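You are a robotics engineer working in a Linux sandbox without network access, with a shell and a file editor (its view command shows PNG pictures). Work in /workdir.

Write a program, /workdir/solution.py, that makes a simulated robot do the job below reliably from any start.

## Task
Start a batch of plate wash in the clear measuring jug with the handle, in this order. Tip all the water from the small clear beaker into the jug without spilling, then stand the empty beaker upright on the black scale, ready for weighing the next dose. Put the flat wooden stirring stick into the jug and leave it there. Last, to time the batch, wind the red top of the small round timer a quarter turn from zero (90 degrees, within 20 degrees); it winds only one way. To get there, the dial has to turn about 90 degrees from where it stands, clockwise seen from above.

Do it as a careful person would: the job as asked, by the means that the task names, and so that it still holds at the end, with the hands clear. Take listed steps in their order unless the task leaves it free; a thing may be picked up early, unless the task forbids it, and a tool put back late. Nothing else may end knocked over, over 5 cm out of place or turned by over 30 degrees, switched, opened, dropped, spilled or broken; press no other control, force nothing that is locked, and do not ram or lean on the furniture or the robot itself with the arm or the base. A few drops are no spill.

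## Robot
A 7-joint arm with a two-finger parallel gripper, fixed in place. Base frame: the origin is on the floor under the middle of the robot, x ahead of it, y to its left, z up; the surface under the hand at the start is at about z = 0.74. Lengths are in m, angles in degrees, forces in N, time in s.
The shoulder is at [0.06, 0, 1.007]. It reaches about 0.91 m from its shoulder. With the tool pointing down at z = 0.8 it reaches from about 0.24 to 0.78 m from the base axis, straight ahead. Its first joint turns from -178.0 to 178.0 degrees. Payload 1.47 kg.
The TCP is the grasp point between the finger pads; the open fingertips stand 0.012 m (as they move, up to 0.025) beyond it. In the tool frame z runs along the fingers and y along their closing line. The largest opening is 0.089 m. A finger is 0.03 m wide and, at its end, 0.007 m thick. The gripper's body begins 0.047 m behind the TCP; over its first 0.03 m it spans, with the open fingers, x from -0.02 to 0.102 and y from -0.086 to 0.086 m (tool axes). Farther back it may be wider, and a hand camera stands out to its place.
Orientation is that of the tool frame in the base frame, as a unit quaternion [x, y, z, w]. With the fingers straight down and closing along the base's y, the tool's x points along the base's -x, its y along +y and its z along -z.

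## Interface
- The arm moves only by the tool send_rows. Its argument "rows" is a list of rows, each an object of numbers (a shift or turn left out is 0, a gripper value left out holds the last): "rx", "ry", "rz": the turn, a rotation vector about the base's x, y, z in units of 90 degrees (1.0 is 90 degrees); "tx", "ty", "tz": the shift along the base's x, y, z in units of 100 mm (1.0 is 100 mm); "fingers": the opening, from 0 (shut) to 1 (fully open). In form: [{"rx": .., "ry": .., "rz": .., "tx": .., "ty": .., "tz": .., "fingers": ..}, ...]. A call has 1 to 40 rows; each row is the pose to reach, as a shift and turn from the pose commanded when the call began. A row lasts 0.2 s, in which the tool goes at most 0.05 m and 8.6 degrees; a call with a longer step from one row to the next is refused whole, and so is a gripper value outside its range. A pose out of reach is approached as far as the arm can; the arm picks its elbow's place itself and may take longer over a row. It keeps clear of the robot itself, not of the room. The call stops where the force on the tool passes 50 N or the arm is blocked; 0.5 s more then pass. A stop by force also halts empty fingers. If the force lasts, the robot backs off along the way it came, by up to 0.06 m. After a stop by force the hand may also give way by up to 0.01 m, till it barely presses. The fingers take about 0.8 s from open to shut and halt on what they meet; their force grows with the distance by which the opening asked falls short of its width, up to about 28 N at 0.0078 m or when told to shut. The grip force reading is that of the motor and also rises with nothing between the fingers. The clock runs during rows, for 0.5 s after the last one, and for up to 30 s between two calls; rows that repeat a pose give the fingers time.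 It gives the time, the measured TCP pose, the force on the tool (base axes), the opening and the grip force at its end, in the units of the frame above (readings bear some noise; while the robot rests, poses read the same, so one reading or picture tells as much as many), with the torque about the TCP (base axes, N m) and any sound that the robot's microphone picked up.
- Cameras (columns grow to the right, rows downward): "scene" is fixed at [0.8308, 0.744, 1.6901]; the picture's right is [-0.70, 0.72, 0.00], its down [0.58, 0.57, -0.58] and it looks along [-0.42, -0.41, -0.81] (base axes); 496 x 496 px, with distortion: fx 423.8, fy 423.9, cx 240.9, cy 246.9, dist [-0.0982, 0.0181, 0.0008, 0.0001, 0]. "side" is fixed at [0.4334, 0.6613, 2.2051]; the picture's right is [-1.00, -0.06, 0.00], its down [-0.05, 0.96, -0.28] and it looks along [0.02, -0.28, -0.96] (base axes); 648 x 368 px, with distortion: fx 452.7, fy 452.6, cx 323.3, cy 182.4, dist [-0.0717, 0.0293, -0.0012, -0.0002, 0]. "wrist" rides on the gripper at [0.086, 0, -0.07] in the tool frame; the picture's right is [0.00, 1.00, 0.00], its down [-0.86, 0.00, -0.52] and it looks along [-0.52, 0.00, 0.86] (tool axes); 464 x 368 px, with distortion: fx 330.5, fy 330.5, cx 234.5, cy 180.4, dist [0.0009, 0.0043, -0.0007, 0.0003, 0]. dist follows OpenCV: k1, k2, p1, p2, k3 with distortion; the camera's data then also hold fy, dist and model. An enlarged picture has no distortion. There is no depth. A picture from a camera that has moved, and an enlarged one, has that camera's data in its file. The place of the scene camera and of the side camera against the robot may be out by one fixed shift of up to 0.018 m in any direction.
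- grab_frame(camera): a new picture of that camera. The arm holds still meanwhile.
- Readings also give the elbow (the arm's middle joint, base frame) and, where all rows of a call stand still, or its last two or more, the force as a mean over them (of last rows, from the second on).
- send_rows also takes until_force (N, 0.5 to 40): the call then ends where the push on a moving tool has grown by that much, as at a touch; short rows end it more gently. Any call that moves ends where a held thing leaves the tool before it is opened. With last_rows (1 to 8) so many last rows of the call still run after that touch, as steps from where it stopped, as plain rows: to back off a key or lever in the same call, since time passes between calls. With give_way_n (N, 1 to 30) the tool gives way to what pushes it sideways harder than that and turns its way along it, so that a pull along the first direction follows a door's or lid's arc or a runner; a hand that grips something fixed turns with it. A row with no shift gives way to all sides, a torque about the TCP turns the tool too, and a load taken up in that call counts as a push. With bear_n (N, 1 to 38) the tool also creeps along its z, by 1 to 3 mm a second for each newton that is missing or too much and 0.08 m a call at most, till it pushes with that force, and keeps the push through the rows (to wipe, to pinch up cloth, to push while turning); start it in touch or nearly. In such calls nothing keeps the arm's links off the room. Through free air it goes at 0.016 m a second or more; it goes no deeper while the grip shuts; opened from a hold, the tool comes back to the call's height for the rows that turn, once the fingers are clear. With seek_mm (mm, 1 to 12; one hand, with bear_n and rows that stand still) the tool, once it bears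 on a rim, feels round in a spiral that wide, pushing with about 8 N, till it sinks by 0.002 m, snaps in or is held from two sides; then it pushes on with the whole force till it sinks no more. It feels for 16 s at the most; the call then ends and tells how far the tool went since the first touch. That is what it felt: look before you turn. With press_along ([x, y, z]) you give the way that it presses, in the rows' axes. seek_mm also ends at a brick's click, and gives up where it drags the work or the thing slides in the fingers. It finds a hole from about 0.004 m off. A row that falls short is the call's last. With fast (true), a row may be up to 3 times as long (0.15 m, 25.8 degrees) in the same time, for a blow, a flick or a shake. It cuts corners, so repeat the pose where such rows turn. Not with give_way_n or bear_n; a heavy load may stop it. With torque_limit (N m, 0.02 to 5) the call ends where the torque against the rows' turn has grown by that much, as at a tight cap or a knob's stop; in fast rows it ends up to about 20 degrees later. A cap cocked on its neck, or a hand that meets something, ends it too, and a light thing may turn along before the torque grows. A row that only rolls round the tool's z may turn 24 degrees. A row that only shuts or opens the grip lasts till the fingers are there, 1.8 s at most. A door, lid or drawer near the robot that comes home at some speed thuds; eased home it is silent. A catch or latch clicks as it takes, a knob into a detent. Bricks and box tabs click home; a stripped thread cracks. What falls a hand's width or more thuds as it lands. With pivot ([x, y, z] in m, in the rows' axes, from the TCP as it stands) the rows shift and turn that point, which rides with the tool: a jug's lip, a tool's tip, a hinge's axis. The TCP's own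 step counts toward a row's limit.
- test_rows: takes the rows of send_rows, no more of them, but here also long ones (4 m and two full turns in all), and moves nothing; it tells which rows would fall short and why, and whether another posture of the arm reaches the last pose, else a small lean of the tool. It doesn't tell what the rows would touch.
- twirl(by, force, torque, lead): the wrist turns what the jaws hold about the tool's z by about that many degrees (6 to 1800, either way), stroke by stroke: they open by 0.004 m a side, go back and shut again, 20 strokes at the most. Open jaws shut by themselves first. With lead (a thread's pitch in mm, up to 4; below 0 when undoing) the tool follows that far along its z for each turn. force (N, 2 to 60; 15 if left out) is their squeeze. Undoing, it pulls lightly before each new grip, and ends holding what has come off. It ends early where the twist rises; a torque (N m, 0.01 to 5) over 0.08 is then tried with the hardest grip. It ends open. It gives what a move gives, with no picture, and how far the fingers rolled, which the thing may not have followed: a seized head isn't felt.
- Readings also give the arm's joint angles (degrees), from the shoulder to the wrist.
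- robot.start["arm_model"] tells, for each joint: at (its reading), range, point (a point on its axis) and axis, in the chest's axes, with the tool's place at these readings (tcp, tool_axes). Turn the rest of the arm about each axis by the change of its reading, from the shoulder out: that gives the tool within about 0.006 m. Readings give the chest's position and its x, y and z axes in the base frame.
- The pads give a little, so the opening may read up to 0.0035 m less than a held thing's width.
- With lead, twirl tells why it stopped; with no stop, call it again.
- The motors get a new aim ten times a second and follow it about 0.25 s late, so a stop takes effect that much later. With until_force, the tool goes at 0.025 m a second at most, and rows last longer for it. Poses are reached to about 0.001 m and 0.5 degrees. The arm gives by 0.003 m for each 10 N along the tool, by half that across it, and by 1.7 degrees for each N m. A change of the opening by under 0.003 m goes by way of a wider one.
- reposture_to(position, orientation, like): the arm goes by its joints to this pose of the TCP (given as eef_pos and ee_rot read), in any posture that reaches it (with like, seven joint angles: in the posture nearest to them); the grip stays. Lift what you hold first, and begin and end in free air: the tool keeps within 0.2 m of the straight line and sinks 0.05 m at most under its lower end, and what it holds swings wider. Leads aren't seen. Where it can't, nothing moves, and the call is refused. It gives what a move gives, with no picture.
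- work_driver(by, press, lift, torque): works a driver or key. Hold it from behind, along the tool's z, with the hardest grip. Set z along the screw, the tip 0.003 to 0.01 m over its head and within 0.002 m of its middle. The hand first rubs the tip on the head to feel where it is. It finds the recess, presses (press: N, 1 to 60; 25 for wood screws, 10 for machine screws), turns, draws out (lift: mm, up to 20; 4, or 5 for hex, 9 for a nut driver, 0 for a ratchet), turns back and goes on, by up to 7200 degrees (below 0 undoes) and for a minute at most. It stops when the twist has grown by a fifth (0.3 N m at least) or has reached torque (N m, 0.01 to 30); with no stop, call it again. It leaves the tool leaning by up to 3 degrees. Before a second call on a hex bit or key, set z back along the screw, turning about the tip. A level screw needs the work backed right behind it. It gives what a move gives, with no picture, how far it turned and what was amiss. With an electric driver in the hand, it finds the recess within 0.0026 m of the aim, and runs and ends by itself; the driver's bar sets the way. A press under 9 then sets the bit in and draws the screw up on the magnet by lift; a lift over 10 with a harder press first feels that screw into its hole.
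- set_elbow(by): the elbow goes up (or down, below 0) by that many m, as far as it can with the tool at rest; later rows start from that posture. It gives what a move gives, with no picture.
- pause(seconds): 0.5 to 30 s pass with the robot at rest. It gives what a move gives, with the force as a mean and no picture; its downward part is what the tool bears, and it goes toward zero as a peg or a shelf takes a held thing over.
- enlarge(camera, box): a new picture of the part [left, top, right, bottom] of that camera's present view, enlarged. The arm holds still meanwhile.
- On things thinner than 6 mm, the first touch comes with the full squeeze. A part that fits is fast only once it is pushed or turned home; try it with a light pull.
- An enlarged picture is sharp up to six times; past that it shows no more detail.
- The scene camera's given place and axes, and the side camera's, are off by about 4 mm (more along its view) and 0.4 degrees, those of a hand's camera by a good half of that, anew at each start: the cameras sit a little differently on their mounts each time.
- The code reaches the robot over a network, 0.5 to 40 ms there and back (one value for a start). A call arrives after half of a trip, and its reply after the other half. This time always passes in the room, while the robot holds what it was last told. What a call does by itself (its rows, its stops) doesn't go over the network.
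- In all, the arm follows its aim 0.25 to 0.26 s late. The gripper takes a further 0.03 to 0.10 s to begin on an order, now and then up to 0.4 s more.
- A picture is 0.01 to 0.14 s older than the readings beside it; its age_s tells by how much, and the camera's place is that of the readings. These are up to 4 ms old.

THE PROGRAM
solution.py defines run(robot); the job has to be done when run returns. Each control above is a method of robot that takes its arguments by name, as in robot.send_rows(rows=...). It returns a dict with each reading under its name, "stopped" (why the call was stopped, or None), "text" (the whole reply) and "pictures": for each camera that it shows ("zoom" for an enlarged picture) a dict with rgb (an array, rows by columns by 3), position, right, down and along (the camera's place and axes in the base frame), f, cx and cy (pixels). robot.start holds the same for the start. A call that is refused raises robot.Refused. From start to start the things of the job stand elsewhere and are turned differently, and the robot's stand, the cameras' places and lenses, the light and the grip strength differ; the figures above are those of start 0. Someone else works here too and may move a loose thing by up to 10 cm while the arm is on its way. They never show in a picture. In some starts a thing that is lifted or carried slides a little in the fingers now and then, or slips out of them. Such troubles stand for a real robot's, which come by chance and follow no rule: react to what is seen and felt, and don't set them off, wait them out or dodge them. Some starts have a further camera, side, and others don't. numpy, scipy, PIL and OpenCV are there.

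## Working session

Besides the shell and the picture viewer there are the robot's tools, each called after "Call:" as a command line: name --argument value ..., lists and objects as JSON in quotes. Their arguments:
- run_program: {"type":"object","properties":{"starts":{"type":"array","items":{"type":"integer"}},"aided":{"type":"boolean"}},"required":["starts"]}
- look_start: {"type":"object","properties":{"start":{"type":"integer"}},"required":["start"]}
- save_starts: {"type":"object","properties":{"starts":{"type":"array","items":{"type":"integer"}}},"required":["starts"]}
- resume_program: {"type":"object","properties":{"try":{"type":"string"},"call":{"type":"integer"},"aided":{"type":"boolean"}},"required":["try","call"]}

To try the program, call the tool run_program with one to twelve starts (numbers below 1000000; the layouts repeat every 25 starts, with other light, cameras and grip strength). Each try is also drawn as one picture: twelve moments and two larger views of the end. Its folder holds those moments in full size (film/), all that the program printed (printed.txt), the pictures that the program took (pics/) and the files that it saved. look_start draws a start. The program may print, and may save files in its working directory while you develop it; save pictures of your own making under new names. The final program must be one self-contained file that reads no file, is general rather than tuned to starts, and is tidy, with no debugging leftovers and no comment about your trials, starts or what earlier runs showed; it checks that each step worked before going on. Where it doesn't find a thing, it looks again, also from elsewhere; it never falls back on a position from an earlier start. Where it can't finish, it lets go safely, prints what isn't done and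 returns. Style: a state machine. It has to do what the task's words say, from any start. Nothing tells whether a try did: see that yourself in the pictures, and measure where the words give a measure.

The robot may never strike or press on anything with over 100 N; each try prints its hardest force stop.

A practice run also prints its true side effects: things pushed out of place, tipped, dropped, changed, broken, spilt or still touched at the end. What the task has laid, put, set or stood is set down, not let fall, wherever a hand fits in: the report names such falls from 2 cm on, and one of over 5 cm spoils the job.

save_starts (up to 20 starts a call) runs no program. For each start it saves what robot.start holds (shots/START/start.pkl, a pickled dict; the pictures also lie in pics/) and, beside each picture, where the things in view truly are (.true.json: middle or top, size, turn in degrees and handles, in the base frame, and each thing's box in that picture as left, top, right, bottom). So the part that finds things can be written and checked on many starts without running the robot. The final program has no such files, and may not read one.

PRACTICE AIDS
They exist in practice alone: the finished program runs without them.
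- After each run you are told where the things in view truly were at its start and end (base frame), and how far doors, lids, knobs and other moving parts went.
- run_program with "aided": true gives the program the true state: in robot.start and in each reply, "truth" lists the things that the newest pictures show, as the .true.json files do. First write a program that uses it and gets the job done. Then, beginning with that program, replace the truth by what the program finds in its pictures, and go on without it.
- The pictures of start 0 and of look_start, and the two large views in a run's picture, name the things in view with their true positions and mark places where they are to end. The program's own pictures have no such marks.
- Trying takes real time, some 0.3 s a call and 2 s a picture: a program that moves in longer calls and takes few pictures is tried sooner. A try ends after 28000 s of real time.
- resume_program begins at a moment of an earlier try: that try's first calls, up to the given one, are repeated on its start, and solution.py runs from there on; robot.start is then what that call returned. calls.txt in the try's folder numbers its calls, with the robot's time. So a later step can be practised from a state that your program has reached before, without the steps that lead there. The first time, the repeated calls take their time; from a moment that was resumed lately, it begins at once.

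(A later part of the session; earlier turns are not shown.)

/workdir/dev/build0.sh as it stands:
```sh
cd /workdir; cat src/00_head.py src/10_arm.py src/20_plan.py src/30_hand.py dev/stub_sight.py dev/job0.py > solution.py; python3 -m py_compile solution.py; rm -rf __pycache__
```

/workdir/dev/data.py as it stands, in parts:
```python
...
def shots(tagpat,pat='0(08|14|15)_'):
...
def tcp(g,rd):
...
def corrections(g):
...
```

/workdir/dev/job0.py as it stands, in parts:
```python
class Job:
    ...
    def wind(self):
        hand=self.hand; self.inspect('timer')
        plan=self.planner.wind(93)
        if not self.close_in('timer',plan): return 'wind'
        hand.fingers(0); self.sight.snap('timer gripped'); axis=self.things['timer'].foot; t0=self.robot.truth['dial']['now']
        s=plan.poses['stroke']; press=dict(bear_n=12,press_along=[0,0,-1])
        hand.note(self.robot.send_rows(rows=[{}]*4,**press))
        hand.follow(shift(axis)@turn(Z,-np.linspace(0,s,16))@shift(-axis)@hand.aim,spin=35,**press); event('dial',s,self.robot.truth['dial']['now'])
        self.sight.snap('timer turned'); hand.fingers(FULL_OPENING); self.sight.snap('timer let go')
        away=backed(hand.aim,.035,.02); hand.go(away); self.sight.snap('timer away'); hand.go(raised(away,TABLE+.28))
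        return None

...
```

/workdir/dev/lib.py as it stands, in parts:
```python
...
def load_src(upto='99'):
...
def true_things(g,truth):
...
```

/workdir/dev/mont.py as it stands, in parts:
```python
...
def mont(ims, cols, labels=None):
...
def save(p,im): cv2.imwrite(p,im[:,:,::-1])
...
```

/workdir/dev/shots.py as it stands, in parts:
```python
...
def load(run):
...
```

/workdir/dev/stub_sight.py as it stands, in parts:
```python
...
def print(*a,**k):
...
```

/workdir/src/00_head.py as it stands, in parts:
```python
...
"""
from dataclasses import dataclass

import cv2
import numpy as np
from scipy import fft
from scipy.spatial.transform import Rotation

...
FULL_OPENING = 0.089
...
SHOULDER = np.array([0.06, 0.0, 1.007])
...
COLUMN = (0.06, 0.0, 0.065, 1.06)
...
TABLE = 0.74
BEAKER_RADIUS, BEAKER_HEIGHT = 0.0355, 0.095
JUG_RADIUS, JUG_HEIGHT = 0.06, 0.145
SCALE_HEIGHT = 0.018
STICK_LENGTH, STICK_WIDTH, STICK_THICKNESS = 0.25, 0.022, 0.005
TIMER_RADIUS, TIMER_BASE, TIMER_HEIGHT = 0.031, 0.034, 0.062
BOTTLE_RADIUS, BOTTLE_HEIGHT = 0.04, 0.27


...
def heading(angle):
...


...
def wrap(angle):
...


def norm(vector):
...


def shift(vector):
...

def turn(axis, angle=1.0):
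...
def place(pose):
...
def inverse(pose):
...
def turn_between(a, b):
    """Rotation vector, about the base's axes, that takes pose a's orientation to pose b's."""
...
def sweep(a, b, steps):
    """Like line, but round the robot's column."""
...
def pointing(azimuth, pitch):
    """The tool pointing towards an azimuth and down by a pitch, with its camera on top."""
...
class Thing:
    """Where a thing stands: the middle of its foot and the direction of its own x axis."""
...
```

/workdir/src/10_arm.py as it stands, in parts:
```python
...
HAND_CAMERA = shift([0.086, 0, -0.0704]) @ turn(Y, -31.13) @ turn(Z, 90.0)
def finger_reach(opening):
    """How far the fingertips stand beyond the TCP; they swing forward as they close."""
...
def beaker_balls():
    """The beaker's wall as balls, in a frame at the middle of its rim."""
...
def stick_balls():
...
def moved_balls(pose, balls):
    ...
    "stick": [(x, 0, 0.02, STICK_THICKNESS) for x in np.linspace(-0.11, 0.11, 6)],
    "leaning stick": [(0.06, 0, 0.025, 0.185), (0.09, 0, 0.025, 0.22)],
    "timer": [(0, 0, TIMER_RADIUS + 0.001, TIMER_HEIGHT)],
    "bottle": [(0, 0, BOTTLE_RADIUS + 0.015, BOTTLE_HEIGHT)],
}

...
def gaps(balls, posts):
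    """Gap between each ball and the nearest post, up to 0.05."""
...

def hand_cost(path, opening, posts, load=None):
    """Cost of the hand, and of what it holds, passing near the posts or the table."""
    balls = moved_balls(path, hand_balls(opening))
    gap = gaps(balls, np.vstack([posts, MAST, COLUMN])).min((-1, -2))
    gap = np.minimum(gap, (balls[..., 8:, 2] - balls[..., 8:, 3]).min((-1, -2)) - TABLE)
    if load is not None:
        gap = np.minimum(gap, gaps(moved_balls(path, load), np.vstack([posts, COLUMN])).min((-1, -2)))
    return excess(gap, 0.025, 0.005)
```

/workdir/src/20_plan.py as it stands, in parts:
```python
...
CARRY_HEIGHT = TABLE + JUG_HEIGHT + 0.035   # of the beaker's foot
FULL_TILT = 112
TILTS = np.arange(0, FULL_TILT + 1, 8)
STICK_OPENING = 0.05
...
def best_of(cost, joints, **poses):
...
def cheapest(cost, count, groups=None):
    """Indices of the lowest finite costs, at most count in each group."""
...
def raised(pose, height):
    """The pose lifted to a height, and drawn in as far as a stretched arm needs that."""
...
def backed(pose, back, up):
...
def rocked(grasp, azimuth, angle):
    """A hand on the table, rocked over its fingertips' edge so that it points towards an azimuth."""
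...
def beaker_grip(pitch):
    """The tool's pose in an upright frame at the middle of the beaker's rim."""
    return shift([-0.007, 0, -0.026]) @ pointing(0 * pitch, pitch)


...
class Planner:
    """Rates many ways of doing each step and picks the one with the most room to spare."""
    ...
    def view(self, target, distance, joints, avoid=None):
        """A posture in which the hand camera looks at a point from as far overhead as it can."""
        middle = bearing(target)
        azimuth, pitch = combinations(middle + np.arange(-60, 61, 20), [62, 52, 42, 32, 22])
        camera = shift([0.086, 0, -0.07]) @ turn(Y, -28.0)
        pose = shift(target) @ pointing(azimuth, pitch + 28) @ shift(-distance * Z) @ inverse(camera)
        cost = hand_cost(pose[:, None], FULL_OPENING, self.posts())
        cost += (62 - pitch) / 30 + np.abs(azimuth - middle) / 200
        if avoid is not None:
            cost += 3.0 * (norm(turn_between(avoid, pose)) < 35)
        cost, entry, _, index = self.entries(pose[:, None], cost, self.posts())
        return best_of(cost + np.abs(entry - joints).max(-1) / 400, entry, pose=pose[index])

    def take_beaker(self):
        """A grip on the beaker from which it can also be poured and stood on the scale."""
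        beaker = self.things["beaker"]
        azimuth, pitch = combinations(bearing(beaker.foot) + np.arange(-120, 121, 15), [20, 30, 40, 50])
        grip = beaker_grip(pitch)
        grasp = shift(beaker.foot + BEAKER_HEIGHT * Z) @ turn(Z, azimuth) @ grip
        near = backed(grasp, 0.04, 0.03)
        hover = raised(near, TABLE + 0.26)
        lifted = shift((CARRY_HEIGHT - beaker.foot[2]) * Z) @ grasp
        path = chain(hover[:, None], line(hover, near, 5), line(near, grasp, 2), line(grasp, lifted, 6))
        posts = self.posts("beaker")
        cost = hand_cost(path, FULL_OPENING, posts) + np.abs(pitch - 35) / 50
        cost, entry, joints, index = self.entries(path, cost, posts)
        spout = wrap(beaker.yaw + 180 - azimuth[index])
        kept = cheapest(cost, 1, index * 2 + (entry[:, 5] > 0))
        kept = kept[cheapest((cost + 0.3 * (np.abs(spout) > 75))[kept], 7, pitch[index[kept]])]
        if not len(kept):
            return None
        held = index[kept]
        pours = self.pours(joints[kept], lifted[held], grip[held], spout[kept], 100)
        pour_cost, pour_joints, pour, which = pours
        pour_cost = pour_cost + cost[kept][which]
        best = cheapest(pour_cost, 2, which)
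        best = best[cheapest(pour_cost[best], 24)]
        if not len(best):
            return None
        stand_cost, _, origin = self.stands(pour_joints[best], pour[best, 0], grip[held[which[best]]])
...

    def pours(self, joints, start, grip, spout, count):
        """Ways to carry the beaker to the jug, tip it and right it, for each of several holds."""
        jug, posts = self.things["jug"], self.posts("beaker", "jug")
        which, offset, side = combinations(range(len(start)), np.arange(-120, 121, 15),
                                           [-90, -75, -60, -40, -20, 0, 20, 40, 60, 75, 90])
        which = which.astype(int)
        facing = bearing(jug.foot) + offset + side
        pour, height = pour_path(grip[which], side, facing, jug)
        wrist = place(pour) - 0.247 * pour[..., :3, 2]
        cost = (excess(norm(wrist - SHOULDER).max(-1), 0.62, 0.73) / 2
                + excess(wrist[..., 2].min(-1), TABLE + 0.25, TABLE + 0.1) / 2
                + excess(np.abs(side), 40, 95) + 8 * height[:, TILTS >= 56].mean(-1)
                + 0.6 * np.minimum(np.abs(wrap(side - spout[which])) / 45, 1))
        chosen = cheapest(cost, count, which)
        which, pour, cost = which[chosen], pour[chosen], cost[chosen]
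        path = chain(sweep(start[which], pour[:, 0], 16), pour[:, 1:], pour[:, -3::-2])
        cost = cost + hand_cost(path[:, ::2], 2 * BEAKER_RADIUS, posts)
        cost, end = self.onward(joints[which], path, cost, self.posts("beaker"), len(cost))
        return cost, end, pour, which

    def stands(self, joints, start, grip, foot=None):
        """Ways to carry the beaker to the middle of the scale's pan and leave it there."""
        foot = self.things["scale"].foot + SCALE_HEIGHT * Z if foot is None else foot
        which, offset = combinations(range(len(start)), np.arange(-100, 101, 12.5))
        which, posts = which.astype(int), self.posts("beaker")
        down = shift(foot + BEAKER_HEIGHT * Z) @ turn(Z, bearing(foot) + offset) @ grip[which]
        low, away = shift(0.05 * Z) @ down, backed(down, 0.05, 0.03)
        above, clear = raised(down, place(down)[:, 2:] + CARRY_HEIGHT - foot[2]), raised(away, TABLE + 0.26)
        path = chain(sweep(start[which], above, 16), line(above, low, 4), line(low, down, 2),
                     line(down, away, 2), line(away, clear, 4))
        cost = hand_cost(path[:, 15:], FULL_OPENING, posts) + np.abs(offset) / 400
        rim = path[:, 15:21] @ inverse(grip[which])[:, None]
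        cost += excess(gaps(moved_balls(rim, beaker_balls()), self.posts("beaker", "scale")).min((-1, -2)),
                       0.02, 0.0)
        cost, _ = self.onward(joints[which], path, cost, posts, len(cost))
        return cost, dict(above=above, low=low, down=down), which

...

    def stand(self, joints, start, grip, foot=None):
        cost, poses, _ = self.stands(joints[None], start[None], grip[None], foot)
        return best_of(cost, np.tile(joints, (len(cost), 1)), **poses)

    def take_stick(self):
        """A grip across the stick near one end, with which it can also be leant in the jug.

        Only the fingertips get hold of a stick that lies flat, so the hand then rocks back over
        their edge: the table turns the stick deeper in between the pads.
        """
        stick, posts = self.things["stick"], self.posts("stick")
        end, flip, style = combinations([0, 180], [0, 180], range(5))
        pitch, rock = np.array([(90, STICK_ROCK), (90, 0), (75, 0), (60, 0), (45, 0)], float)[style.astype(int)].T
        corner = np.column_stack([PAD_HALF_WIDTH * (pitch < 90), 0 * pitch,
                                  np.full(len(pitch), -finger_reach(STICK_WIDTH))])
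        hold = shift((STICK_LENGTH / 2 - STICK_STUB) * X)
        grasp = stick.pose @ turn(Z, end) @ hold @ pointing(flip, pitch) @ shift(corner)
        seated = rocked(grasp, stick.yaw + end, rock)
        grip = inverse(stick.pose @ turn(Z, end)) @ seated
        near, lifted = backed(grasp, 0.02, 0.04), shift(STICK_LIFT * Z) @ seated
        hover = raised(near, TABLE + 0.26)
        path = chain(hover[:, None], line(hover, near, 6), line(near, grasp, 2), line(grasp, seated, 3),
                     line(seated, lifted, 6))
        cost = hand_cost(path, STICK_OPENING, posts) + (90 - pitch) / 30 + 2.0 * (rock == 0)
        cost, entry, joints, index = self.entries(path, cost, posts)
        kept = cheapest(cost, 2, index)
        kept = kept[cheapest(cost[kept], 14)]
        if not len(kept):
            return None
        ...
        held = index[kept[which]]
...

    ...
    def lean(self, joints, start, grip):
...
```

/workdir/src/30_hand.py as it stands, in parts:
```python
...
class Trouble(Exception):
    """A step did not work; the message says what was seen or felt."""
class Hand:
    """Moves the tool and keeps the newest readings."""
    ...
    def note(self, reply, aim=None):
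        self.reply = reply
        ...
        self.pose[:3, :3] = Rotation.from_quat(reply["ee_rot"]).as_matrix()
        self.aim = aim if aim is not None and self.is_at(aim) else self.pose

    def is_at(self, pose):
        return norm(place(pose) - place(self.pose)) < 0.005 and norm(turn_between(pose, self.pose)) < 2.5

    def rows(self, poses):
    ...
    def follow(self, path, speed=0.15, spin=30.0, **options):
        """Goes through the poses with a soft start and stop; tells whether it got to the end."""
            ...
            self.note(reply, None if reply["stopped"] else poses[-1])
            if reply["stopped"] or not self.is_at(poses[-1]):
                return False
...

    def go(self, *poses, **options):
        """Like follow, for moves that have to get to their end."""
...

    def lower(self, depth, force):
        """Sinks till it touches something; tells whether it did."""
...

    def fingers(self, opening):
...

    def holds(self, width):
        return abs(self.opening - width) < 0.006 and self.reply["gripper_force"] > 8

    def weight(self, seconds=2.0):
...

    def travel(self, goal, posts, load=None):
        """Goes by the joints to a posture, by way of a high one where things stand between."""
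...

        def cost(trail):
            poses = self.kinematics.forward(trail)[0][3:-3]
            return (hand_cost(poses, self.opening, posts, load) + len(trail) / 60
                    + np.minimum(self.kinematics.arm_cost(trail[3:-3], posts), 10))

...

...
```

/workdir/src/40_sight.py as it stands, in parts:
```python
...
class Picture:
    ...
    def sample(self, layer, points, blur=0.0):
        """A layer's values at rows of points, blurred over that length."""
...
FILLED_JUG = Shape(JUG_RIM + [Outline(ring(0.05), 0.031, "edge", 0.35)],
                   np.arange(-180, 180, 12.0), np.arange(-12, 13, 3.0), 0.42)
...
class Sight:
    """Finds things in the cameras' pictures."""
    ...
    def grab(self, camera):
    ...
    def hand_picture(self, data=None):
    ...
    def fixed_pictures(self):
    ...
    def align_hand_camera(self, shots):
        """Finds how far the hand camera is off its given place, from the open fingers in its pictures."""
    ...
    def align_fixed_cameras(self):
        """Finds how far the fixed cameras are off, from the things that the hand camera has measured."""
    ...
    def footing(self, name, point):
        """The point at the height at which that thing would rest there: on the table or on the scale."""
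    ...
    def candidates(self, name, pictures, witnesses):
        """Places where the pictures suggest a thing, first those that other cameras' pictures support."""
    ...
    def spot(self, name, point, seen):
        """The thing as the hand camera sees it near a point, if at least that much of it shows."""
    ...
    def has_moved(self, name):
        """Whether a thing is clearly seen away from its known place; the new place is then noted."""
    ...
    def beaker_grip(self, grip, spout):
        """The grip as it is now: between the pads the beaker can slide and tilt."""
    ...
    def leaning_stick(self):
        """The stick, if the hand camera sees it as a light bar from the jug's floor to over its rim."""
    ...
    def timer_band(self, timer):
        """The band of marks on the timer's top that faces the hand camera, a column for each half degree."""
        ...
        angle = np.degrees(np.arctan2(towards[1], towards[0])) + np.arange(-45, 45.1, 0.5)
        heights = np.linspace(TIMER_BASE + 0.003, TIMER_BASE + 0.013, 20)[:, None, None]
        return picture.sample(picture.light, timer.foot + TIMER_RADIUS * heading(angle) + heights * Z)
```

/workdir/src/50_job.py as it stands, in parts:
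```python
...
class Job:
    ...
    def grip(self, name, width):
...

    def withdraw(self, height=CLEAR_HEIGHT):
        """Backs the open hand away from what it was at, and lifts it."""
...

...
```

```bash
cd /workdir && python3 - <<'EOF'
import re
def sub(f, a, b, n=1):
    s=open(f).read()
    assert s.count(a)>=1, (f,a)
    open(f,'w').write(s.replace(a,b) if n==0 else s.replace(a,b,n))
h='src/00_head.py'
sub(h,"from dataclasses import dataclass\n","from collections import Counter\nfrom contextlib import suppress\nfrom dataclasses import dataclass, replace\n")
sub(h,"from scipy import fft\n","from scipy import fft, ndimage\n")
sub(h,"SCALE_HEIGHT = 0.018\n","SCALE_HEIGHT = 0.018\nSCALE_SIDES = (-0.127, 0.093, 0.084)        # front, back and half width, from the pan's middle\n")
sub(h,"BOTTLE_RADIUS, BOTTLE_HEIGHT = 0.04, 0.27\n","")
a='src/10_arm.py'
sub(a,'''    "bottle": [(0, 0, BOTTLE_RADIUS + 0.015, BOTTLE_HEIGHT)],\n''','')
sub(a,'''def hand_cost(path, opening, posts, load=None):
    """Cost of the hand, and of what it holds, passing near the posts or the table."""''','''def hand_cost(path, opening, posts):
    """Cost of the hand passing near the posts or the table."""''')
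sub(a,'''    if load is not None:
        gap = np.minimum(gap, gaps(moved_balls(path, load), np.vstack([posts, COLUMN])).min((-1, -2)))
''','')
p='src/20_plan.py'
sub(p,'''FULL_TILT = 112
''','''CLEAR_HEIGHT = TABLE + 0.26                 # of the empty hand
BEAKER_GRIP_DEPTH = 0.026                   # below the rim
DRY_TILT, FULL_TILT = 40, 112               # no water runs out yet; all of it has
''')
sub(p,"shift([-0.007, 0, -0.026])","shift([-0.007, 0, -BEAKER_GRIP_DEPTH])")
sub(p,'''        camera = shift([0.086, 0, -0.07]) @ turn(Y, -28.0)
        pose = shift(target) @ pointing(azimuth, pitch + 28) @ shift(-distance * Z) @ inverse(camera)
''','''        camera = shift(target) @ pointing(azimuth, pitch + 28) @ shift(-distance * Z)
        pose = camera @ turn(Y, 28.0) @ shift(-place(HAND_CAMERA))
''')
sub(p,'''    def take_beaker(self):
        """A grip on the beaker from which it can also be poured and stood on the scale."""''','''    def take_beaker(self, full):
        """A grip on the beaker from which it can also be poured, if full, and stood on the scale."""''')
sub(p,"near = backed(grasp, 0.04, 0.03)","near = backed(grasp, 0.04, 0.04)")
sub(p,"TABLE + 0.26)","CLEAR_HEIGHT)",0)
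s=open(p).read()
i=s.index("        if not len(kept):\n            return None\n        held = index[kept]")
j=s.index("    def pours(self")
s=s[:i]+'''        cost, joints, start = cost[kept], joints[kept], lifted[index[kept]]
        if full and len(kept):
            pour_cost, joints, pour, which = self.pours(joints, start, grip[index[kept]], spout[kept], 100)
            cost = cost[which] + pour_cost
            best = cheapest(cost, 2, which)
            best = best[cheapest(cost[best], 24)]
            kept, cost, joints, start = kept[which[best]], cost[best], joints[best], pour[best, 0]
        if not len(kept):
            return None
        stand_cost, _, which = self.stands(joints, start, grip[index[kept]])
        held = index[kept[which]]
        return best_of(cost[which] + stand_cost, entry[kept[which]],
                       hover=hover[held], near=near[held], grasp=grasp[held])

'''+s[j:]
open(p,'w').write(s)
sub(p,'''    def stands(self, joints, start, grip, foot=None):''','''    def stands(self, joints, start, grip):''')
sub(p,'''self.things["scale"].foot + SCALE_HEIGHT * Z if foot is None else foot''','''self.things["scale"].foot + SCALE_HEIGHT * Z''')
sub(p,'''    def stand(self, joints, start, grip, foot=None):
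        cost, poses, _ = self.stands(joints[None], start[None], grip[None], foot)''','''    def stand(self, joints, start, grip):
        cost, poses, _ = self.stands(joints[None], start[None], grip[None])''')
sub(p,'''        stick, posts = self.things["stick"], self.posts("stick")
''','''        stick, posts = self.things["stick"], self.posts("stick")
        posts = posts[posts[:, 3] > stick.foot[2] + 0.001]
''')
m='src/30_hand.py'
sub(m,'''        self.aim = aim if aim is not None and self.is_at(aim) else self.pose

    def is_at(self, pose):
        return norm(place(pose) - place(self.pose)) < 0.005 and norm(turn_between(pose, self.pose)) < 2.5
''','''        self.aim = aim if aim is not None and self.miss(aim) < 0.005 else self.pose

    def miss(self, poses):
        """How far the tool is from poses; a degree counts as 2 mm."""
        return np.maximum(norm(place(poses) - place(self.pose)), 0.002 * norm(turn_between(poses, self.pose)))
''')
sub(m,'''if reply["stopped"] or not self.is_at(poses[-1]):''','''if reply["stopped"] or self.miss(poses[-1]) > 0.012:''')
sub(m,'''    def lower(self, depth, force):''','''    def retrace(self, path):
        """Goes back to the start of a path from wherever on it the tool stands."""
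        self.go(path[np.argmin(self.miss(path))::-1])

    def lower(self, depth, force):''')
sub(m,"def travel(self, goal, posts, load=None):","def travel(self, goal, posts):")
sub(m,"hand_cost(poses, self.opening, posts, load)","hand_cost(poses, self.opening, posts)")
open('src/40_sight.py','a').write('\n')
EOF
cat > dev/tb.py <<'EOF'
from data import *
g=load_src('40')
ims=[];lab=[]
for s in shots('wrist timer (gripped|turned)','014_'):
    ims.append(cv2.resize(s['pic']['rgb'],None,fx=.55,fy=.55,interpolation=cv2.INTER_AREA)); lab.append(s['run'][9:]+' '+s['tag'][6:])
save('/workdir/dev/m.png',mont(ims[:24],6,lab[:24]))
EOF
cd dev && OPENBLAS_NUM_THREADS=1 python3 tb.py
```

```text
(no output)
```

View /workdir/dev/m.png

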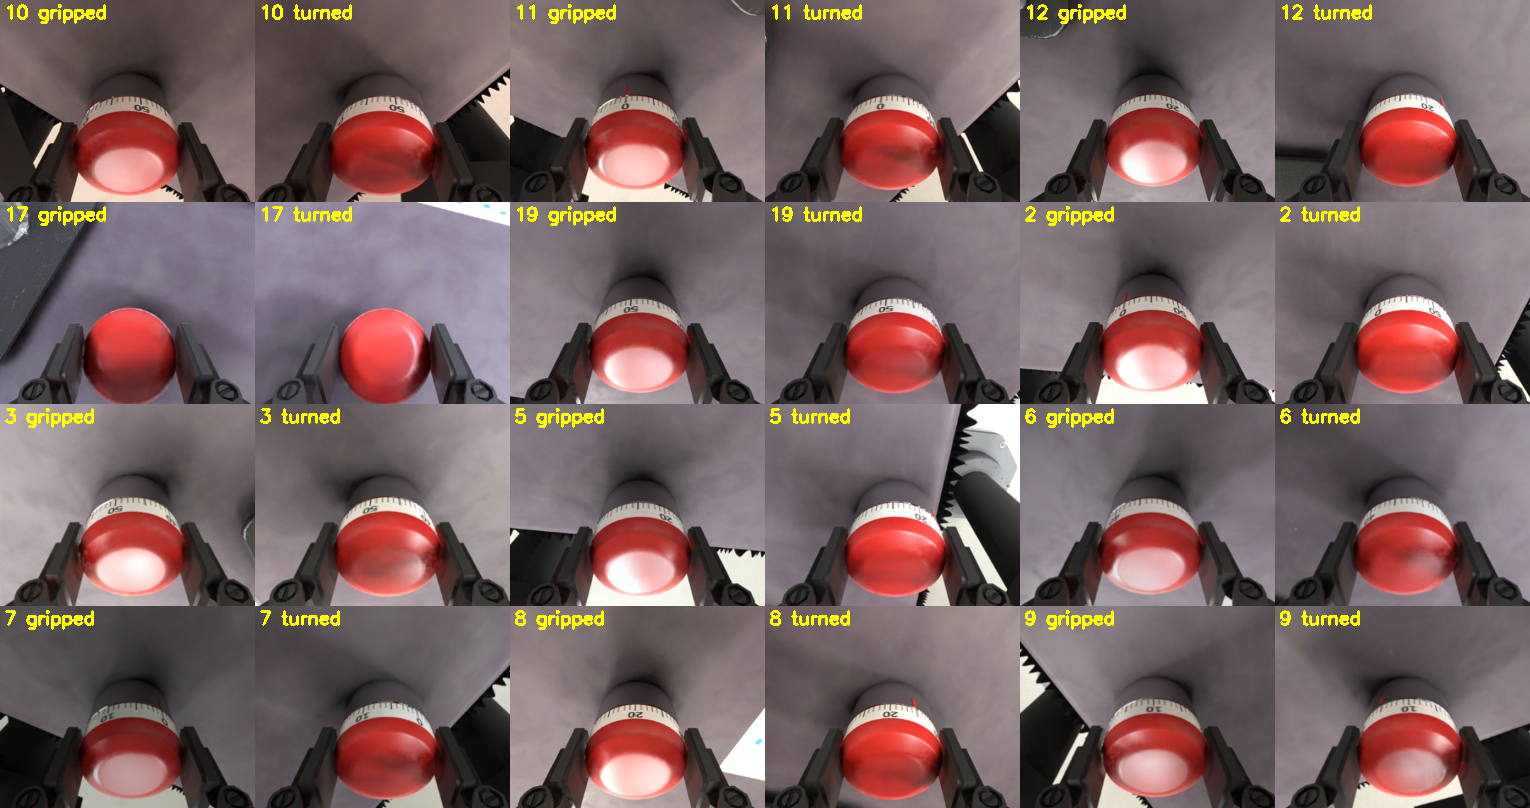

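```bash
cd /workdir/dev && cat > tb.py <<'EOF'
from data import *
g=load_src('40'); C=pickle.load(open('corr.pkl','rb'))
class H: pass
def sight(s):
    S=g['Sight'].__new__(g['Sight']); S.hand=H(); S.hand.opening=s['reading']['grip_width']; S.corrections={'wrist':np.array(C[s['run']])}; S.grab=lambda c:s['pic']; return S
prev=None; ims=[];lab=[]
for s in shots('wrist timer (gripped|turned)','014_'):
    T=true_things(g,s['truth'].values())['timer']
    b=sight(s).timer_band(T)
    ims.append(np.dstack([cv2.resize(np.uint8(np.clip(np.exp(b)-25,0,255)),None,fx=3,fy=3)]*3)); lab.append(s['run'][9:])
    if 'gripped' in s['tag']: prev=(s,b); continue
    a=prev[1]; r=cv2.matchTemplate(b,a[:,40:-40],cv2.TM_CCOEFF_NORMED)[0]
    turn=g['turn_between'](tcp(g,prev[0]['reading']),tcp(g,s['reading']))
    print(s['run'],'slip',(np.argmax(r)-40)/2,'corr %.2f'%r.max(),'hand',turn.round(1),'dial',s['truth']['dial']['now'],s['reading']['contact_force'],s['reading']['wrist_torque'])
save('m.png',mont(ims,2,lab))
EOF
OPENBLAS_NUM_THREADS=1 python3 tb.py; python3 -c "
import pickle; C=pickle.load(open('/workdir/dev/corr.pkl','rb')); print(list(C.items())[:2])"
```

```text
014_start10 slip 0.5 corr 0.64 hand [  0.1  -0.  -93.1] dial 92.6 [-2.6, -2.0, 15.0] [-0.16, 0.14, 0.03]
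014_start11 slip 0.0 corr 0.65 hand [  0.1  -0.1 -92.7] dial 92.4 [-2.1, 1.9, 11.6] [0.04, 0.15, 0.04]
014_start12 slip -1.0 corr 0.80 hand [  0.2  -0.4 -92.9] dial 92.3 [-0.3, 0.1, 13.4] [-0.19, 0.22, 0.02]
014_start17 slip -4.0 corr -0.23 hand [  0.7  -1.1 -92.5] dial 91.1 [4.5, 0.1, 15.5] [-0.17, -0.12, 0.03]
014_start19 slip 0.0 corr 0.88 hand [ -0.   -0.8 -92.6] dial 91.4 [1.7, -0.8, 11.7] [-0.09, 0.25, -0.04]
014_start2 slip -1.0 corr 0.70 hand [ -0.1  -0.5 -92.4] dial 89.3 [0.0, 2.2, 12.4] [0.06, 0.27, 0.01]
014_start3 slip -0.5 corr 0.95 hand [  0.3  -0.6 -93. ] dial 90.6 [0.7, 1.4, 11.4] [-0.1, 0.09, 0.03]
014_start5 slip 1.5 corr 0.85 hand [ -0.1  -0.2 -93.1] dial 92.9 [-1.7, 2.8, 11.4] [-0.05, 0.03, 0.01]
014_start6 slip 1.0 corr 0.64 hand [  0.5  -0.8 -92.9] dial 91.6 [3.2, -0.2, 10.1] [-0.15, 0.09, 0.01]
014_start7 slip 0.5 corr 0.80 hand [ -0.1  -0.5 -92.9] dial 92.3 [-0.3, 1.7, 11.6] [0.03, 0.25, 0.02]
014_start8 slip 2.5 corr 0.93 hand [  0.2  -0.8 -92.6] dial 92.5 [0.9, 0.5, 12.4] [-0.01, 0.28, 0.03]
014_start9 slip 0.5 corr 0.76 hand [  0.3  -0.5 -92.8] dial 92.2 [-2.9, -0.6, 13.6] [-0.15, 0.07, 0.03]
[('007_start17', array([-0.0002, -0.0002, -0.0036])), ('007_start19', array([ 0.    ,  0.0004, -0.0022]))]
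```

View /workdir/dev/m.png

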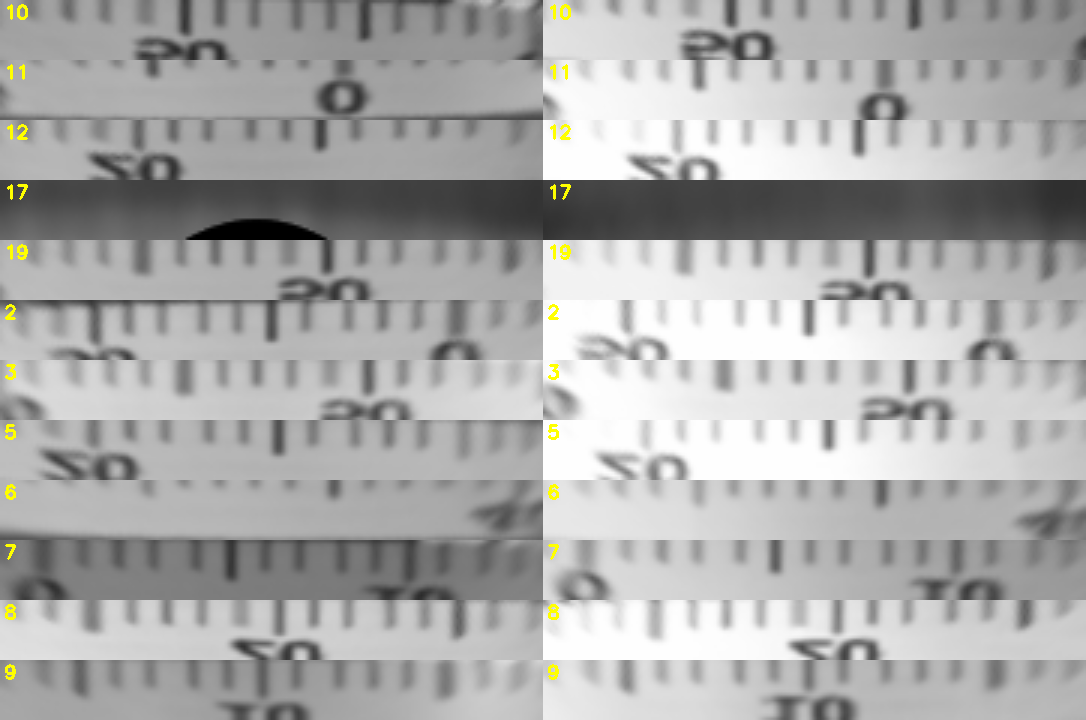

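```bash
cd /workdir && python3 - <<'EOF'
def sub(f, a, b, n=1):
    s=open(f).read()
    assert s.count(a)>=1, (f,a)
    open(f,'w').write(s.replace(a,b) if n==0 else s.replace(a,b,n))
v='src/40_sight.py'
sub(v,'''        heights = np.linspace(TIMER_BASE + 0.003, TIMER_BASE + 0.013, 20)[:, None, None]
        return picture.sample(picture.light, timer.foot + TIMER_RADIUS * heading(angle) + heights * Z)
''','''        heights = TIMER_BASE + np.arange(0.002, 0.016, 0.0005)[:, None, None]
        band = picture.sample(picture.light, timer.foot + TIMER_RADIUS * heading(angle) + heights * Z)
        return band - ndimage.gaussian_filter1d(band, 10)


def band_slip(before, after):
    """How far the timer's top stayed behind the fingers in a clockwise turn, if its marks tell."""
    likeness = cv2.matchTemplate(after, before[5:-5, 50:-50], cv2.TM_CCOEFF_NORMED).max(0)
    return (np.argmax(likeness) - 50) / 2 if likeness.max() > 0.7 and before.std() > 0.03 else 0.0
''')
EOF
cat > src/50_job.py <<'EOF'


# ---------------------------------------------------------------- the job

STEPS = {"pour": "tipping the water into the jug", "stand": "standing the beaker on the scale",
         "stick": "putting the stick into the jug", "wind": "winding the timer"}
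ATTEMPTS = 7                                # at each state
SEARCH_RINGS = [(0.64, (80, 45, 10, -25)), (0.72, (-70, -40, -10, 25, 60, 95)), (0.42, (100, 55, 10, -35))]
EMPTY_BEAKER_WEIGHT = 1.0
WIND_ANGLE = 92
TIMER_PRESS = {"bear_n": 12, "press_along": [0, 0, -1]}     # keeps the timer's base from turning along


@dataclass
class Hold:
    """What the hand holds, how it holds it, and the pose in which it picked it up."""
    name: str
    width: float
    balls: np.ndarray
    grip: np.ndarray
    source: np.ndarray


def planned(plan, what):
    if plan is None:
        raise Trouble(f"there is no safe way to {what}")
    return plan


class Job:
    """A state machine: each state does a step, checks it and returns the next state."""

    def __init__(self, robot):
        self.robot = robot
        self.things = {}
        self.hand = Hand(robot)
        self.sight = Sight(robot, self.hand, self.things)
        self.planner = Planner(self.hand.kinematics, self.things)
        self.done = set()
        self.overview = []
        self.hold = None
        self.spout = 0.0
        self.wound = 0.0

    def run(self):
        state, visits = self.survey, Counter()
        while state:
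            visits[state] += 1
            if visits[state] > ATTEMPTS and state != self.recover:
                state = self.give_up
            try:
                state = state()
            except (Trouble, self.robot.Refused) as trouble:
                print(f"{state.__name__}: {trouble}")
                state = {self.recover: self.give_up, self.give_up: None}.get(state, self.recover)
        missing = [words for step, words in STEPS.items() if step not in self.done]
        print("Not done: " + "; ".join(missing) if missing else "The job is done.")

    def resume(self):
        """The state in which the job goes on from where it stands."""
        if not {"jug", "scale"} <= set(self.things):
            return self.survey
        if "stand" not in self.done:
            return self.take_beaker if not self.hold else self.stand if "pour" in self.done else self.pour
        if "stick" not in self.done:
            return self.put_stick if self.hold else self.take_stick if "stick" in self.things else self.check_stick
        return None if "wind" in self.done else self.wind

    # Looking for things.

    def look_at(self, point, distance, avoid=None):
        """Takes the hand camera to look at a point; tells whether the arm could."""
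        plan = self.planner.view(point, distance, self.hand.joints, avoid)
        if plan:
            self.hand.travel(plan.joints, self.planner.posts())
        return plan is not None

    def look_round(self, radius, bearings):
        points = SHOULDER + radius * heading(np.array(bearings)) + (TABLE - SHOULDER[2]) * Z
        shots = [self.sight.grab("wrist") for point in points if self.look_at(point, 0.6)]
        if shots and not self.overview:
            self.sight.align_hand_camera(shots)
        self.overview = [self.sight.hand_picture(data) for data in shots]

    def guesses(self, name):
        """Places at which to look for a thing: where it was, then whatever new views suggest."""
        if name in self.things:
            yield from [self.things[name].foot] * 2
        for ring_of_views in [None] + SEARCH_RINGS:
            if ring_of_views:
                self.look_round(*ring_of_views)
            fixed = self.sight.fixed_pictures()
            if self.overview:
                yield from self.sight.candidates(name, self.overview, fixed)
            for picture in fixed:
                yield from self.sight.candidates(name, [picture], [])[:2]

    def find(self, name):
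        """Looks at a thing from above and notes where it is."""
        looked = []
        for point in self.guesses(name):
            for _ in range(3):
                avoid = next((pose for spot, pose in looked[::-1] if norm(spot - point) < 0.03), None)
                if not self.look_at(point + 0.05 * Z, 0.38, avoid):
                    break
                looked.append((point, self.hand.pose))
                thing = self.sight.spot(name, point, 0.6)
                if thing is None:
                    break
                before, point = point, self.sight.footing(name, thing.foot)
                if abs(point[2] - thing.foot[2]) < 0.001 and norm(point - before) < 0.05:
                    self.things[name] = thing
                    return thing
        raise Trouble(f"the {name} was not found")

    # Handling things.

    def close_in(self, name, plan, short=0.0):
        """Brings the open fingers round a thing, looking on the way whether it is still there."""
        hand, before = self.hand, self.things[name]

        def look():
            now = self.sight.spot(name, before.foot, 0.12)
            if now is None:
                raise Trouble(f"the {name} is not seen where it was")
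            turned = wrap(2 * (now.yaw - before.yaw)) / 2 if name == "stick" else 0.0
            if norm(now.foot - self.things[name].foot) > 0.014 or abs(turned) > 6:
                self.things[name] = now
                raise Trouble(f"the {name} has moved")
            return Thing(now.foot, before.yaw + turned)

        hand.travel(plan.joints, self.planner.posts())
        for goal, force in ((plan.poses["near"], 8), (shift(short * Z) @ plan.poses["grasp"], 4)):
            self.things[name] = look()
            hand.go(self.things[name].pose @ inverse(before.pose) @ goal, until_force=force)
        look()

    def grip(self, name, width):
        self.hand.fingers(0)
        if not self.hand.holds(width):
            raise Trouble(f"the fingers closed to {self.hand.opening:.3f} m, which is not the {name}")

    def check_hold(self):
        if not self.hand.holds(self.hold.width):
            raise Trouble(f"the {self.hold.name} is no longer in the fingers")

    def lift(self):
        """Lifts the held thing straight up till it can pass over the jug."""
        balls = moved_balls(self.hand.aim @ inverse(self.hold.grip), self.hold.balls)
        rise = CARRY_HEIGHT - (balls[:, 2] - balls[:, 3]).min()
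        self.hand.go(shift(max(rise, 0) * Z) @ self.hand.aim, speed=0.08)

    def allow_for_sliding(self, path):
        """Measures the beaker in the fingers, and shifts the hand's path so that the beaker keeps to its own."""
        self.check_hold()
        before, self.hold.grip = self.hold.grip, self.sight.beaker_grip(self.hold.grip, self.spout)
        return path @ inverse(before) @ self.hold.grip

    def let_go(self, play=0.028, height=CLEAR_HEIGHT):
        """Opens the fingers if they are shut, backs away from what they were at and lifts the hand."""
        hand = self.hand
        if hand.is_shut():
            hand.fingers(min(hand.opening + play, FULL_OPENING))
        self.hold = None
        away = backed(hand.aim, 0.05, 0.02)
        hand.follow(away[None], speed=0.06)
        hand.follow(raised(hand.aim, max(height, hand.aim[2, 3]))[None])
        hand.fingers(FULL_OPENING)

    # The states.

    def survey(self):
        self.hand.fingers(FULL_OPENING)
        self.look_round(*SEARCH_RINGS[0])
        for name in ("timer", "jug", "scale", "stick"):
            self.find(name)
        self.sight.align_fixed_cameras()
        return self.take_beaker

    def take_beaker(self):
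        hand = self.hand
        self.find("beaker")
        self.close_in("beaker", planned(self.planner.take_beaker("pour" not in self.done), "grip the beaker"))
        self.grip("beaker", 2 * BEAKER_RADIUS)
        beaker = self.things["beaker"]
        azimuth = np.degrees(np.arctan2(hand.pose[1, 2], hand.pose[0, 2]))
        rim = shift(beaker.foot + BEAKER_HEIGHT * Z) @ turn(Z, azimuth)
        self.hold = Hold("beaker", 2 * BEAKER_RADIUS, beaker_balls(), inverse(rim) @ hand.pose, hand.aim)
        self.spout = wrap(beaker.yaw + 180 - azimuth)
        self.lift()
        self.check_hold()
        return self.resume()

    def pour(self):
        hand = self.hand
        self.allow_for_sliding(hand.aim)
        path = planned(self.planner.pour(hand.joints, hand.aim, self.hold.grip, self.spout), "pour").poses["pour"]
        hand.go(sweep(hand.aim, path[0], 16))
        if self.sight.has_moved("jug"):
            return self.pour
        path = self.allow_for_sliding(path)
        try:
            hand.go(path[TILTS <= DRY_TILT], speed=0.06, spin=20)
            if self.sight.has_moved("jug"):
                return self.pour
            path = self.allow_for_sliding(path)
            hand.go(path[TILTS >= DRY_TILT], spin=9)
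            weights = [hand.weight(), hand.weight()]
            while weights[-2] - weights[-1] > 0.2:
                weights.append(hand.weight())
            self.check_hold()
            if min(weights) > EMPTY_BEAKER_WEIGHT + 0.4:
                raise Trouble(f"the beaker still weighs {min(weights):.1f} N")
            self.done.add("pour")
            self.sight.shapes["jug"] = FILLED_JUG
        finally:
            if hand.holds(self.hold.width):
                hand.retrace(path)
        return self.stand

    def stand(self):
        hand = self.hand
        self.allow_for_sliding(hand.aim)
        poses = planned(self.planner.stand(hand.joints, hand.aim, self.hold.grip), "reach the scale").poses
        hand.go(sweep(hand.aim, poses["above"], 16))
        if self.sight.has_moved("scale"):
            return self.stand
        low, down = self.allow_for_sliding(np.array([poses["low"], poses["down"]]))
        hand.go(low, speed=0.1)
        if self.sight.has_moved("scale"):
            raise Trouble("the scale has moved")
        down = self.allow_for_sliding(down)
        hand.go(shift(0.025 * Z) @ down, speed=0.06)
        if not hand.lower(0.06, 2) or hand.pose[2, 3] > down[2, 3] + 0.016:
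            raise Trouble("the beaker did not touch down where the scale should be")
        self.check_hold()
        foot = place(hand.pose @ inverse(self.hold.grip)) - BEAKER_HEIGHT * Z
        self.things["beaker"] = Thing(self.sight.footing("beaker", foot))
        self.let_go()
        return self.check_beaker

    def check_beaker(self):
        scale, beaker = self.find("scale"), self.find("beaker")
        if norm((beaker.foot - scale.foot)[:2]) > 0.035:
            raise Trouble("the beaker is not in the middle of the scale's pan")
        self.done.add("stand")
        return self.take_stick

    def take_stick(self):
        hand = self.hand
        self.find("jug")
        self.find("stick")
        plan = planned(self.planner.take_stick(), "grip the stick")
        hand.fingers(STICK_OPENING)
        self.close_in("stick", plan, short=0.008)
        hand.lower(0.016, 3)
        hand.go(hand.aim @ shift((finger_reach(STICK_OPENING) - finger_reach(STICK_WIDTH)) * Z))
        self.grip("stick", STICK_WIDTH)
        stick = self.things.pop("stick")
        stick = Thing(stick.foot, stick.yaw + plan.poses["end"])
        hand.follow(rocked(hand.aim, stick.yaw, np.linspace(0, plan.poses["rock"], 5)), spin=25)
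        self.hold = Hold("stick", STICK_WIDTH, stick_balls(), inverse(stick.pose) @ hand.pose, hand.aim)
        self.lift()
        return self.put_stick

    def put_stick(self):
        hand = self.hand
        self.check_hold()
        poses = planned(self.planner.lean(hand.joints, hand.aim, self.hold.grip), "reach into the jug").poses
        hand.go(poses["carry"], speed=0.12)
        if self.sight.has_moved("jug"):
            return self.put_stick
        hand.go(poses["inside"], until_force=2)
        if self.sight.has_moved("jug"):
            raise Trouble("the jug has moved")
        if hand.follow((shift(0.012 * Z) @ poses["down"])[None], until_force=2):
            hand.lower(0.03, 1.5)
        self.check_hold()
        if hand.pose[2, 3] > poses["down"][2, 3] + 0.025:
            raise Trouble("the stick met something above the jug's floor")
        self.things["leaning stick"] = Thing(self.things["jug"].foot, poses["azimuth"])
        self.let_go(0.028 if abs(np.sin(np.radians(poses["roll"]))) < 0.6 else 0.053, TABLE + 0.32)
        return self.check_stick

    def check_stick(self):
        jug = self.find("jug")
        for _ in range(2):
            stick = self.sight.leaning_stick()
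            if stick:
                self.things["leaning stick"] = stick
                self.done.add("stick")
                return self.wind
            self.look_at(jug.foot + 0.05 * Z, 0.38, self.hand.pose)
        self.things.pop("leaning stick", None)
        return self.take_stick

    def wind(self):
        hand = self.hand
        self.find("timer")
        plan = planned(self.planner.wind(WIND_ANGLE - self.wound), "grip the timer")
        self.close_in("timer", plan)
        self.grip("timer", 2 * TIMER_RADIUS)
        timer, start = self.things["timer"], hand.pose
        marks = self.sight.timer_band(timer)
        hand.note(self.robot.send_rows(rows=[{}] * 4, **TIMER_PRESS))
        if hand.reply["contact_force"][2] < TIMER_PRESS["bear_n"] / 3:
            raise Trouble("the fingers do not press the timer to the table")
        turns = turn(Z, -np.linspace(0, plan.poses["stroke"], 16))
        hand.follow(shift(timer.foot) @ turns @ shift(-timer.foot) @ hand.aim, spin=35, **TIMER_PRESS)
        self.wound -= turn_between(start, hand.pose)[2] + band_slip(marks, self.sight.timer_band(timer))
        self.let_go()
        if abs(self.wound - WIND_ANGLE) < 12:
            self.done.add("wind")
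        return self.wind if self.wound < WIND_ANGLE - 12 else None

    def recover(self):
        """After any trouble: gets the hand, and what it still holds, up into free air."""
        hand = self.hand
        if self.hold and hand.holds(self.hold.width):
            self.lift()
            return self.resume()
        if self.hold:
            hand.weight()
            hand.follow(raised(hand.aim, max(CLEAR_HEIGHT, hand.aim[2, 3]))[None])
        self.let_go()
        return self.resume()

    def give_up(self):
        """Sets a held thing down where it came from, and takes the hand clear."""
        hand = self.hand
        if self.hold and hand.holds(self.hold.width):
            hand.follow(sweep(hand.aim, shift((CARRY_HEIGHT - TABLE) * Z) @ self.hold.source, 16))
            if not hand.lower(hand.aim[2, 3] - TABLE, 2):
                raise Trouble(f"found nothing to set the {self.hold.name} on")
        self.let_go()


def run(robot):
    Job(robot).run()
EOF
python3 - <<'EOF'
def sub(f, a, b, n=1):
    s=open(f).read()
    assert s.count(a)>=1, (f,a)
    open(f,'w').write(s.replace(a,b) if n==0 else s.replace(a,b,n))
sub('/workdir/src/30_hand.py','''    def holds(self, width):
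        return abs(self.opening - width) < 0.006 and self.reply["gripper_force"] > 8
''','''    def is_shut(self):
        return self.reply["gripper_force"] > 8 or self.opening < 0.005

    def holds(self, width):
        return self.is_shut() and abs(self.opening - width) < 0.006
''')
EOF
cat > dev/spy.py <<'EOF'


import pickle, builtins, time
LOG=open('log.txt','w')
def log(*a): builtins.print(*a,file=LOG,flush=True)
def print(*a): log('EVENT',*a); builtins.print(*a)
def true_things(truth):
    out={}
    for t in truth:
        n=t['name']
        if n=='lab beaker': p=np.array(t['centre'])+.002*heading(t['yaw']); p[2]=t['foot_top_z'][0]; out['beaker']=Thing(p,t['yaw'])
        if n=='measuring jug': p=np.array(t['centre'])-.0135*heading(t['yaw']); p[2]=.74; out['jug']=Thing(p,t['yaw'])
        if n=='bench scale pan': p=np.array(t['top']); p[2]=.74; out['scale']=Thing(p,t['yaw']+90)
        if n=='stirring stick': p=np.array(t['centre']); p[2]=t['foot_top_z'][0]; out['stick']=Thing(p,t['yaw'])
        if n=='dial': p=np.array(t['centre']); p[2]=.74; out['timer']=Thing(p,0.)
    return out
class Spy:
    def __init__(s,robot):
        s.r=robot; s.start=robot.start; s.Refused=robot.Refused; s.truth={t['name']:t for t in robot.start.get('truth',[])}; s.last=robot.start; s.n=0; s.shots=[]; s.tag='start'
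        s.keep(robot.start)
    def keep(s,r):
        for cam,p in r.get('pictures',{}).items():
            p=dict(p); p['rgb']=cv2.imencode('.png',p['rgb'])[1]
            s.shots.append(dict(tag=s.tag,cam=cam,n=s.n,pic=p,truth=dict(s.truth),reading={k:v for k,v in s.last.items() if k not in('pictures','truth','text')}))
    def __getattr__(s,name):
        def f(**k):
            try: r=getattr(s.r,name)(**k)
            except s.Refused as e: log('   REFUSED',name,e); raise
            s.n+=1
            if 'eef_pos' in r:
                s.last=r
                log('  ',s.n,name[:5],r['time_s'],r['eef_pos'],r.get('mean force',r['contact_force']),r['wrist_torque'],r['grip_width'],r['gripper_force'],np.round(r['joint angles']).astype(int).tolist(),
                      'likeerr %.0f'%np.abs(np.array(k['like'])-r['joint angles']).max() if 'like' in k else '',r['stopped'] or '',r.get('sound',''))
            for t in r.get('truth',[]):
                o=s.truth.get(t['name']); key='centre' if 'centre' in t else 'top'
                if o and key in t and norm(np.array(t[key])-o[key])>.004 and norm(np.array(t[key])-s.last['eef_pos'])>(.13 if 'stick' in t['name'] else .06): print('MOVED',s.n,t['name'],o[key],t[key],o.get('yaw'),t.get('yaw'),t.get('tilt'))
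                s.truth[t['name']]=t
            if name=='enlarge': r['pictures']['zoom']['of']=k['camera']
            s.keep(r)
            return r
        return f
    def dump(s,extra): pickle.dump(s.shots,open('shots.pkl','wb')); pickle.dump(extra,open('extra.pkl','wb'))
def run(robot):
    spy=Spy(robot); job=Job(spy); G=globals(); stack=[]
    def truth(name): return true_things(spy.truth.values()).get(name)
    def off(name,pose):
        T=truth(name)
        if T is None: return ''
        dy=wrap(np.degrees(np.arctan2(pose[1,0],pose[0,0]))-T.yaw)
        return '%s %.0f'%(((place(pose)-T.foot)*1000).round().astype(int).tolist(),wrap(2*dy)/2 if name=='stick' else dy)
    def hook(obj,name,after=None):
        f=getattr(obj,name)
        def w(*a,**k):
            stack.append(name+(' '+a[0] if a and isinstance(a[0],str) else '')); spy.tag='/'.join(stack); t0=time.process_time()
            if len(stack)==1: log('STATE',name)
            try: r=f(*a,**k)
            finally: tag=spy.tag='/'.join(stack); stack.pop()
            if after: log('     >',tag,after(r,*a),'%.1fs'%(time.process_time()-t0))
            return r
        w.__name__=name; setattr(obj,name,w)
    for n in 'survey take_beaker pour stand check_beaker take_stick put_stick check_stick wind recover give_up find close_in look_round'.split(): hook(job,n)
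    hook(job.sight,'spot',lambda r,name,*a: r and off(name,r.pose))
    hook(job.sight,'has_moved',lambda r,name: (r,off(name,job.things[name].pose)))
    hook(job.sight,'candidates',lambda r,name,*a: [off(name,shift(p)) for p in r])
    hook(job.sight,'leaning_stick',lambda r: r and r.yaw)
    hook(job.sight,'timer_band',lambda r,*a: spy.truth.get('dial',{}).get('now'))
    hook(job.sight,'align_fixed_cameras',lambda r: {k:(v*1000).round(1).tolist() for k,v in job.sight.corrections.items()})
    def bg(r,grip,spout):
        rim=job.hand.pose@inverse(r); t=spy.truth.get('lab beaker'); d=r@inverse(grip)
        return 'change',(place(d)*1000).round(),turn_between(np.eye(4),d).round(),'err',t and ((place(rim@shift([0,0,-.0475]))-t['centre'])*1000).round(),'tilt',np.degrees(np.arccos(rim[2,2])).round(),t and t['tilt']
    hook(job.sight,'beaker_grip',bg)
    for n in 'take_beaker pour stand take_stick lean wind'.split(): hook(job.planner,n,lambda r,*a: r and 'cost %.2f'%r.cost)
    s0=G['search']
    def search(pictures,shape,frame,distance,count=3):
        r=s0(pictures,shape,frame,distance,count)
        if distance==.13: log('        search',' | '.join('s %.2f seen %.2f q %.2f d %.0f'%(m.score,m.seen,m.quality,1000*norm(place(m.pose)-place(frame))) for m in r[:2]))
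        return r
    G['search']=search
    try: job.run()
    finally: log('wound',job.wound); spy.dump(dict(corrections=job.sight.corrections))
EOF
cat > dev/build.sh <<'EOF'
cd /workdir; cat src/00_head.py src/10_arm.py src/20_plan.py src/30_hand.py src/40_sight.py src/50_job.py > solution.py
[ "$1" = spy ] && cat dev/spy.py >> solution.py
python3 -m py_compile solution.py; rm -rf __pycache__; wc -l solution.py
EOF
sh dev/build.sh spy; python3 -m pyflakes solution.py 2>&1 | head
```

```text
1494 solution.py
python3.13: No module named pyflakes
```

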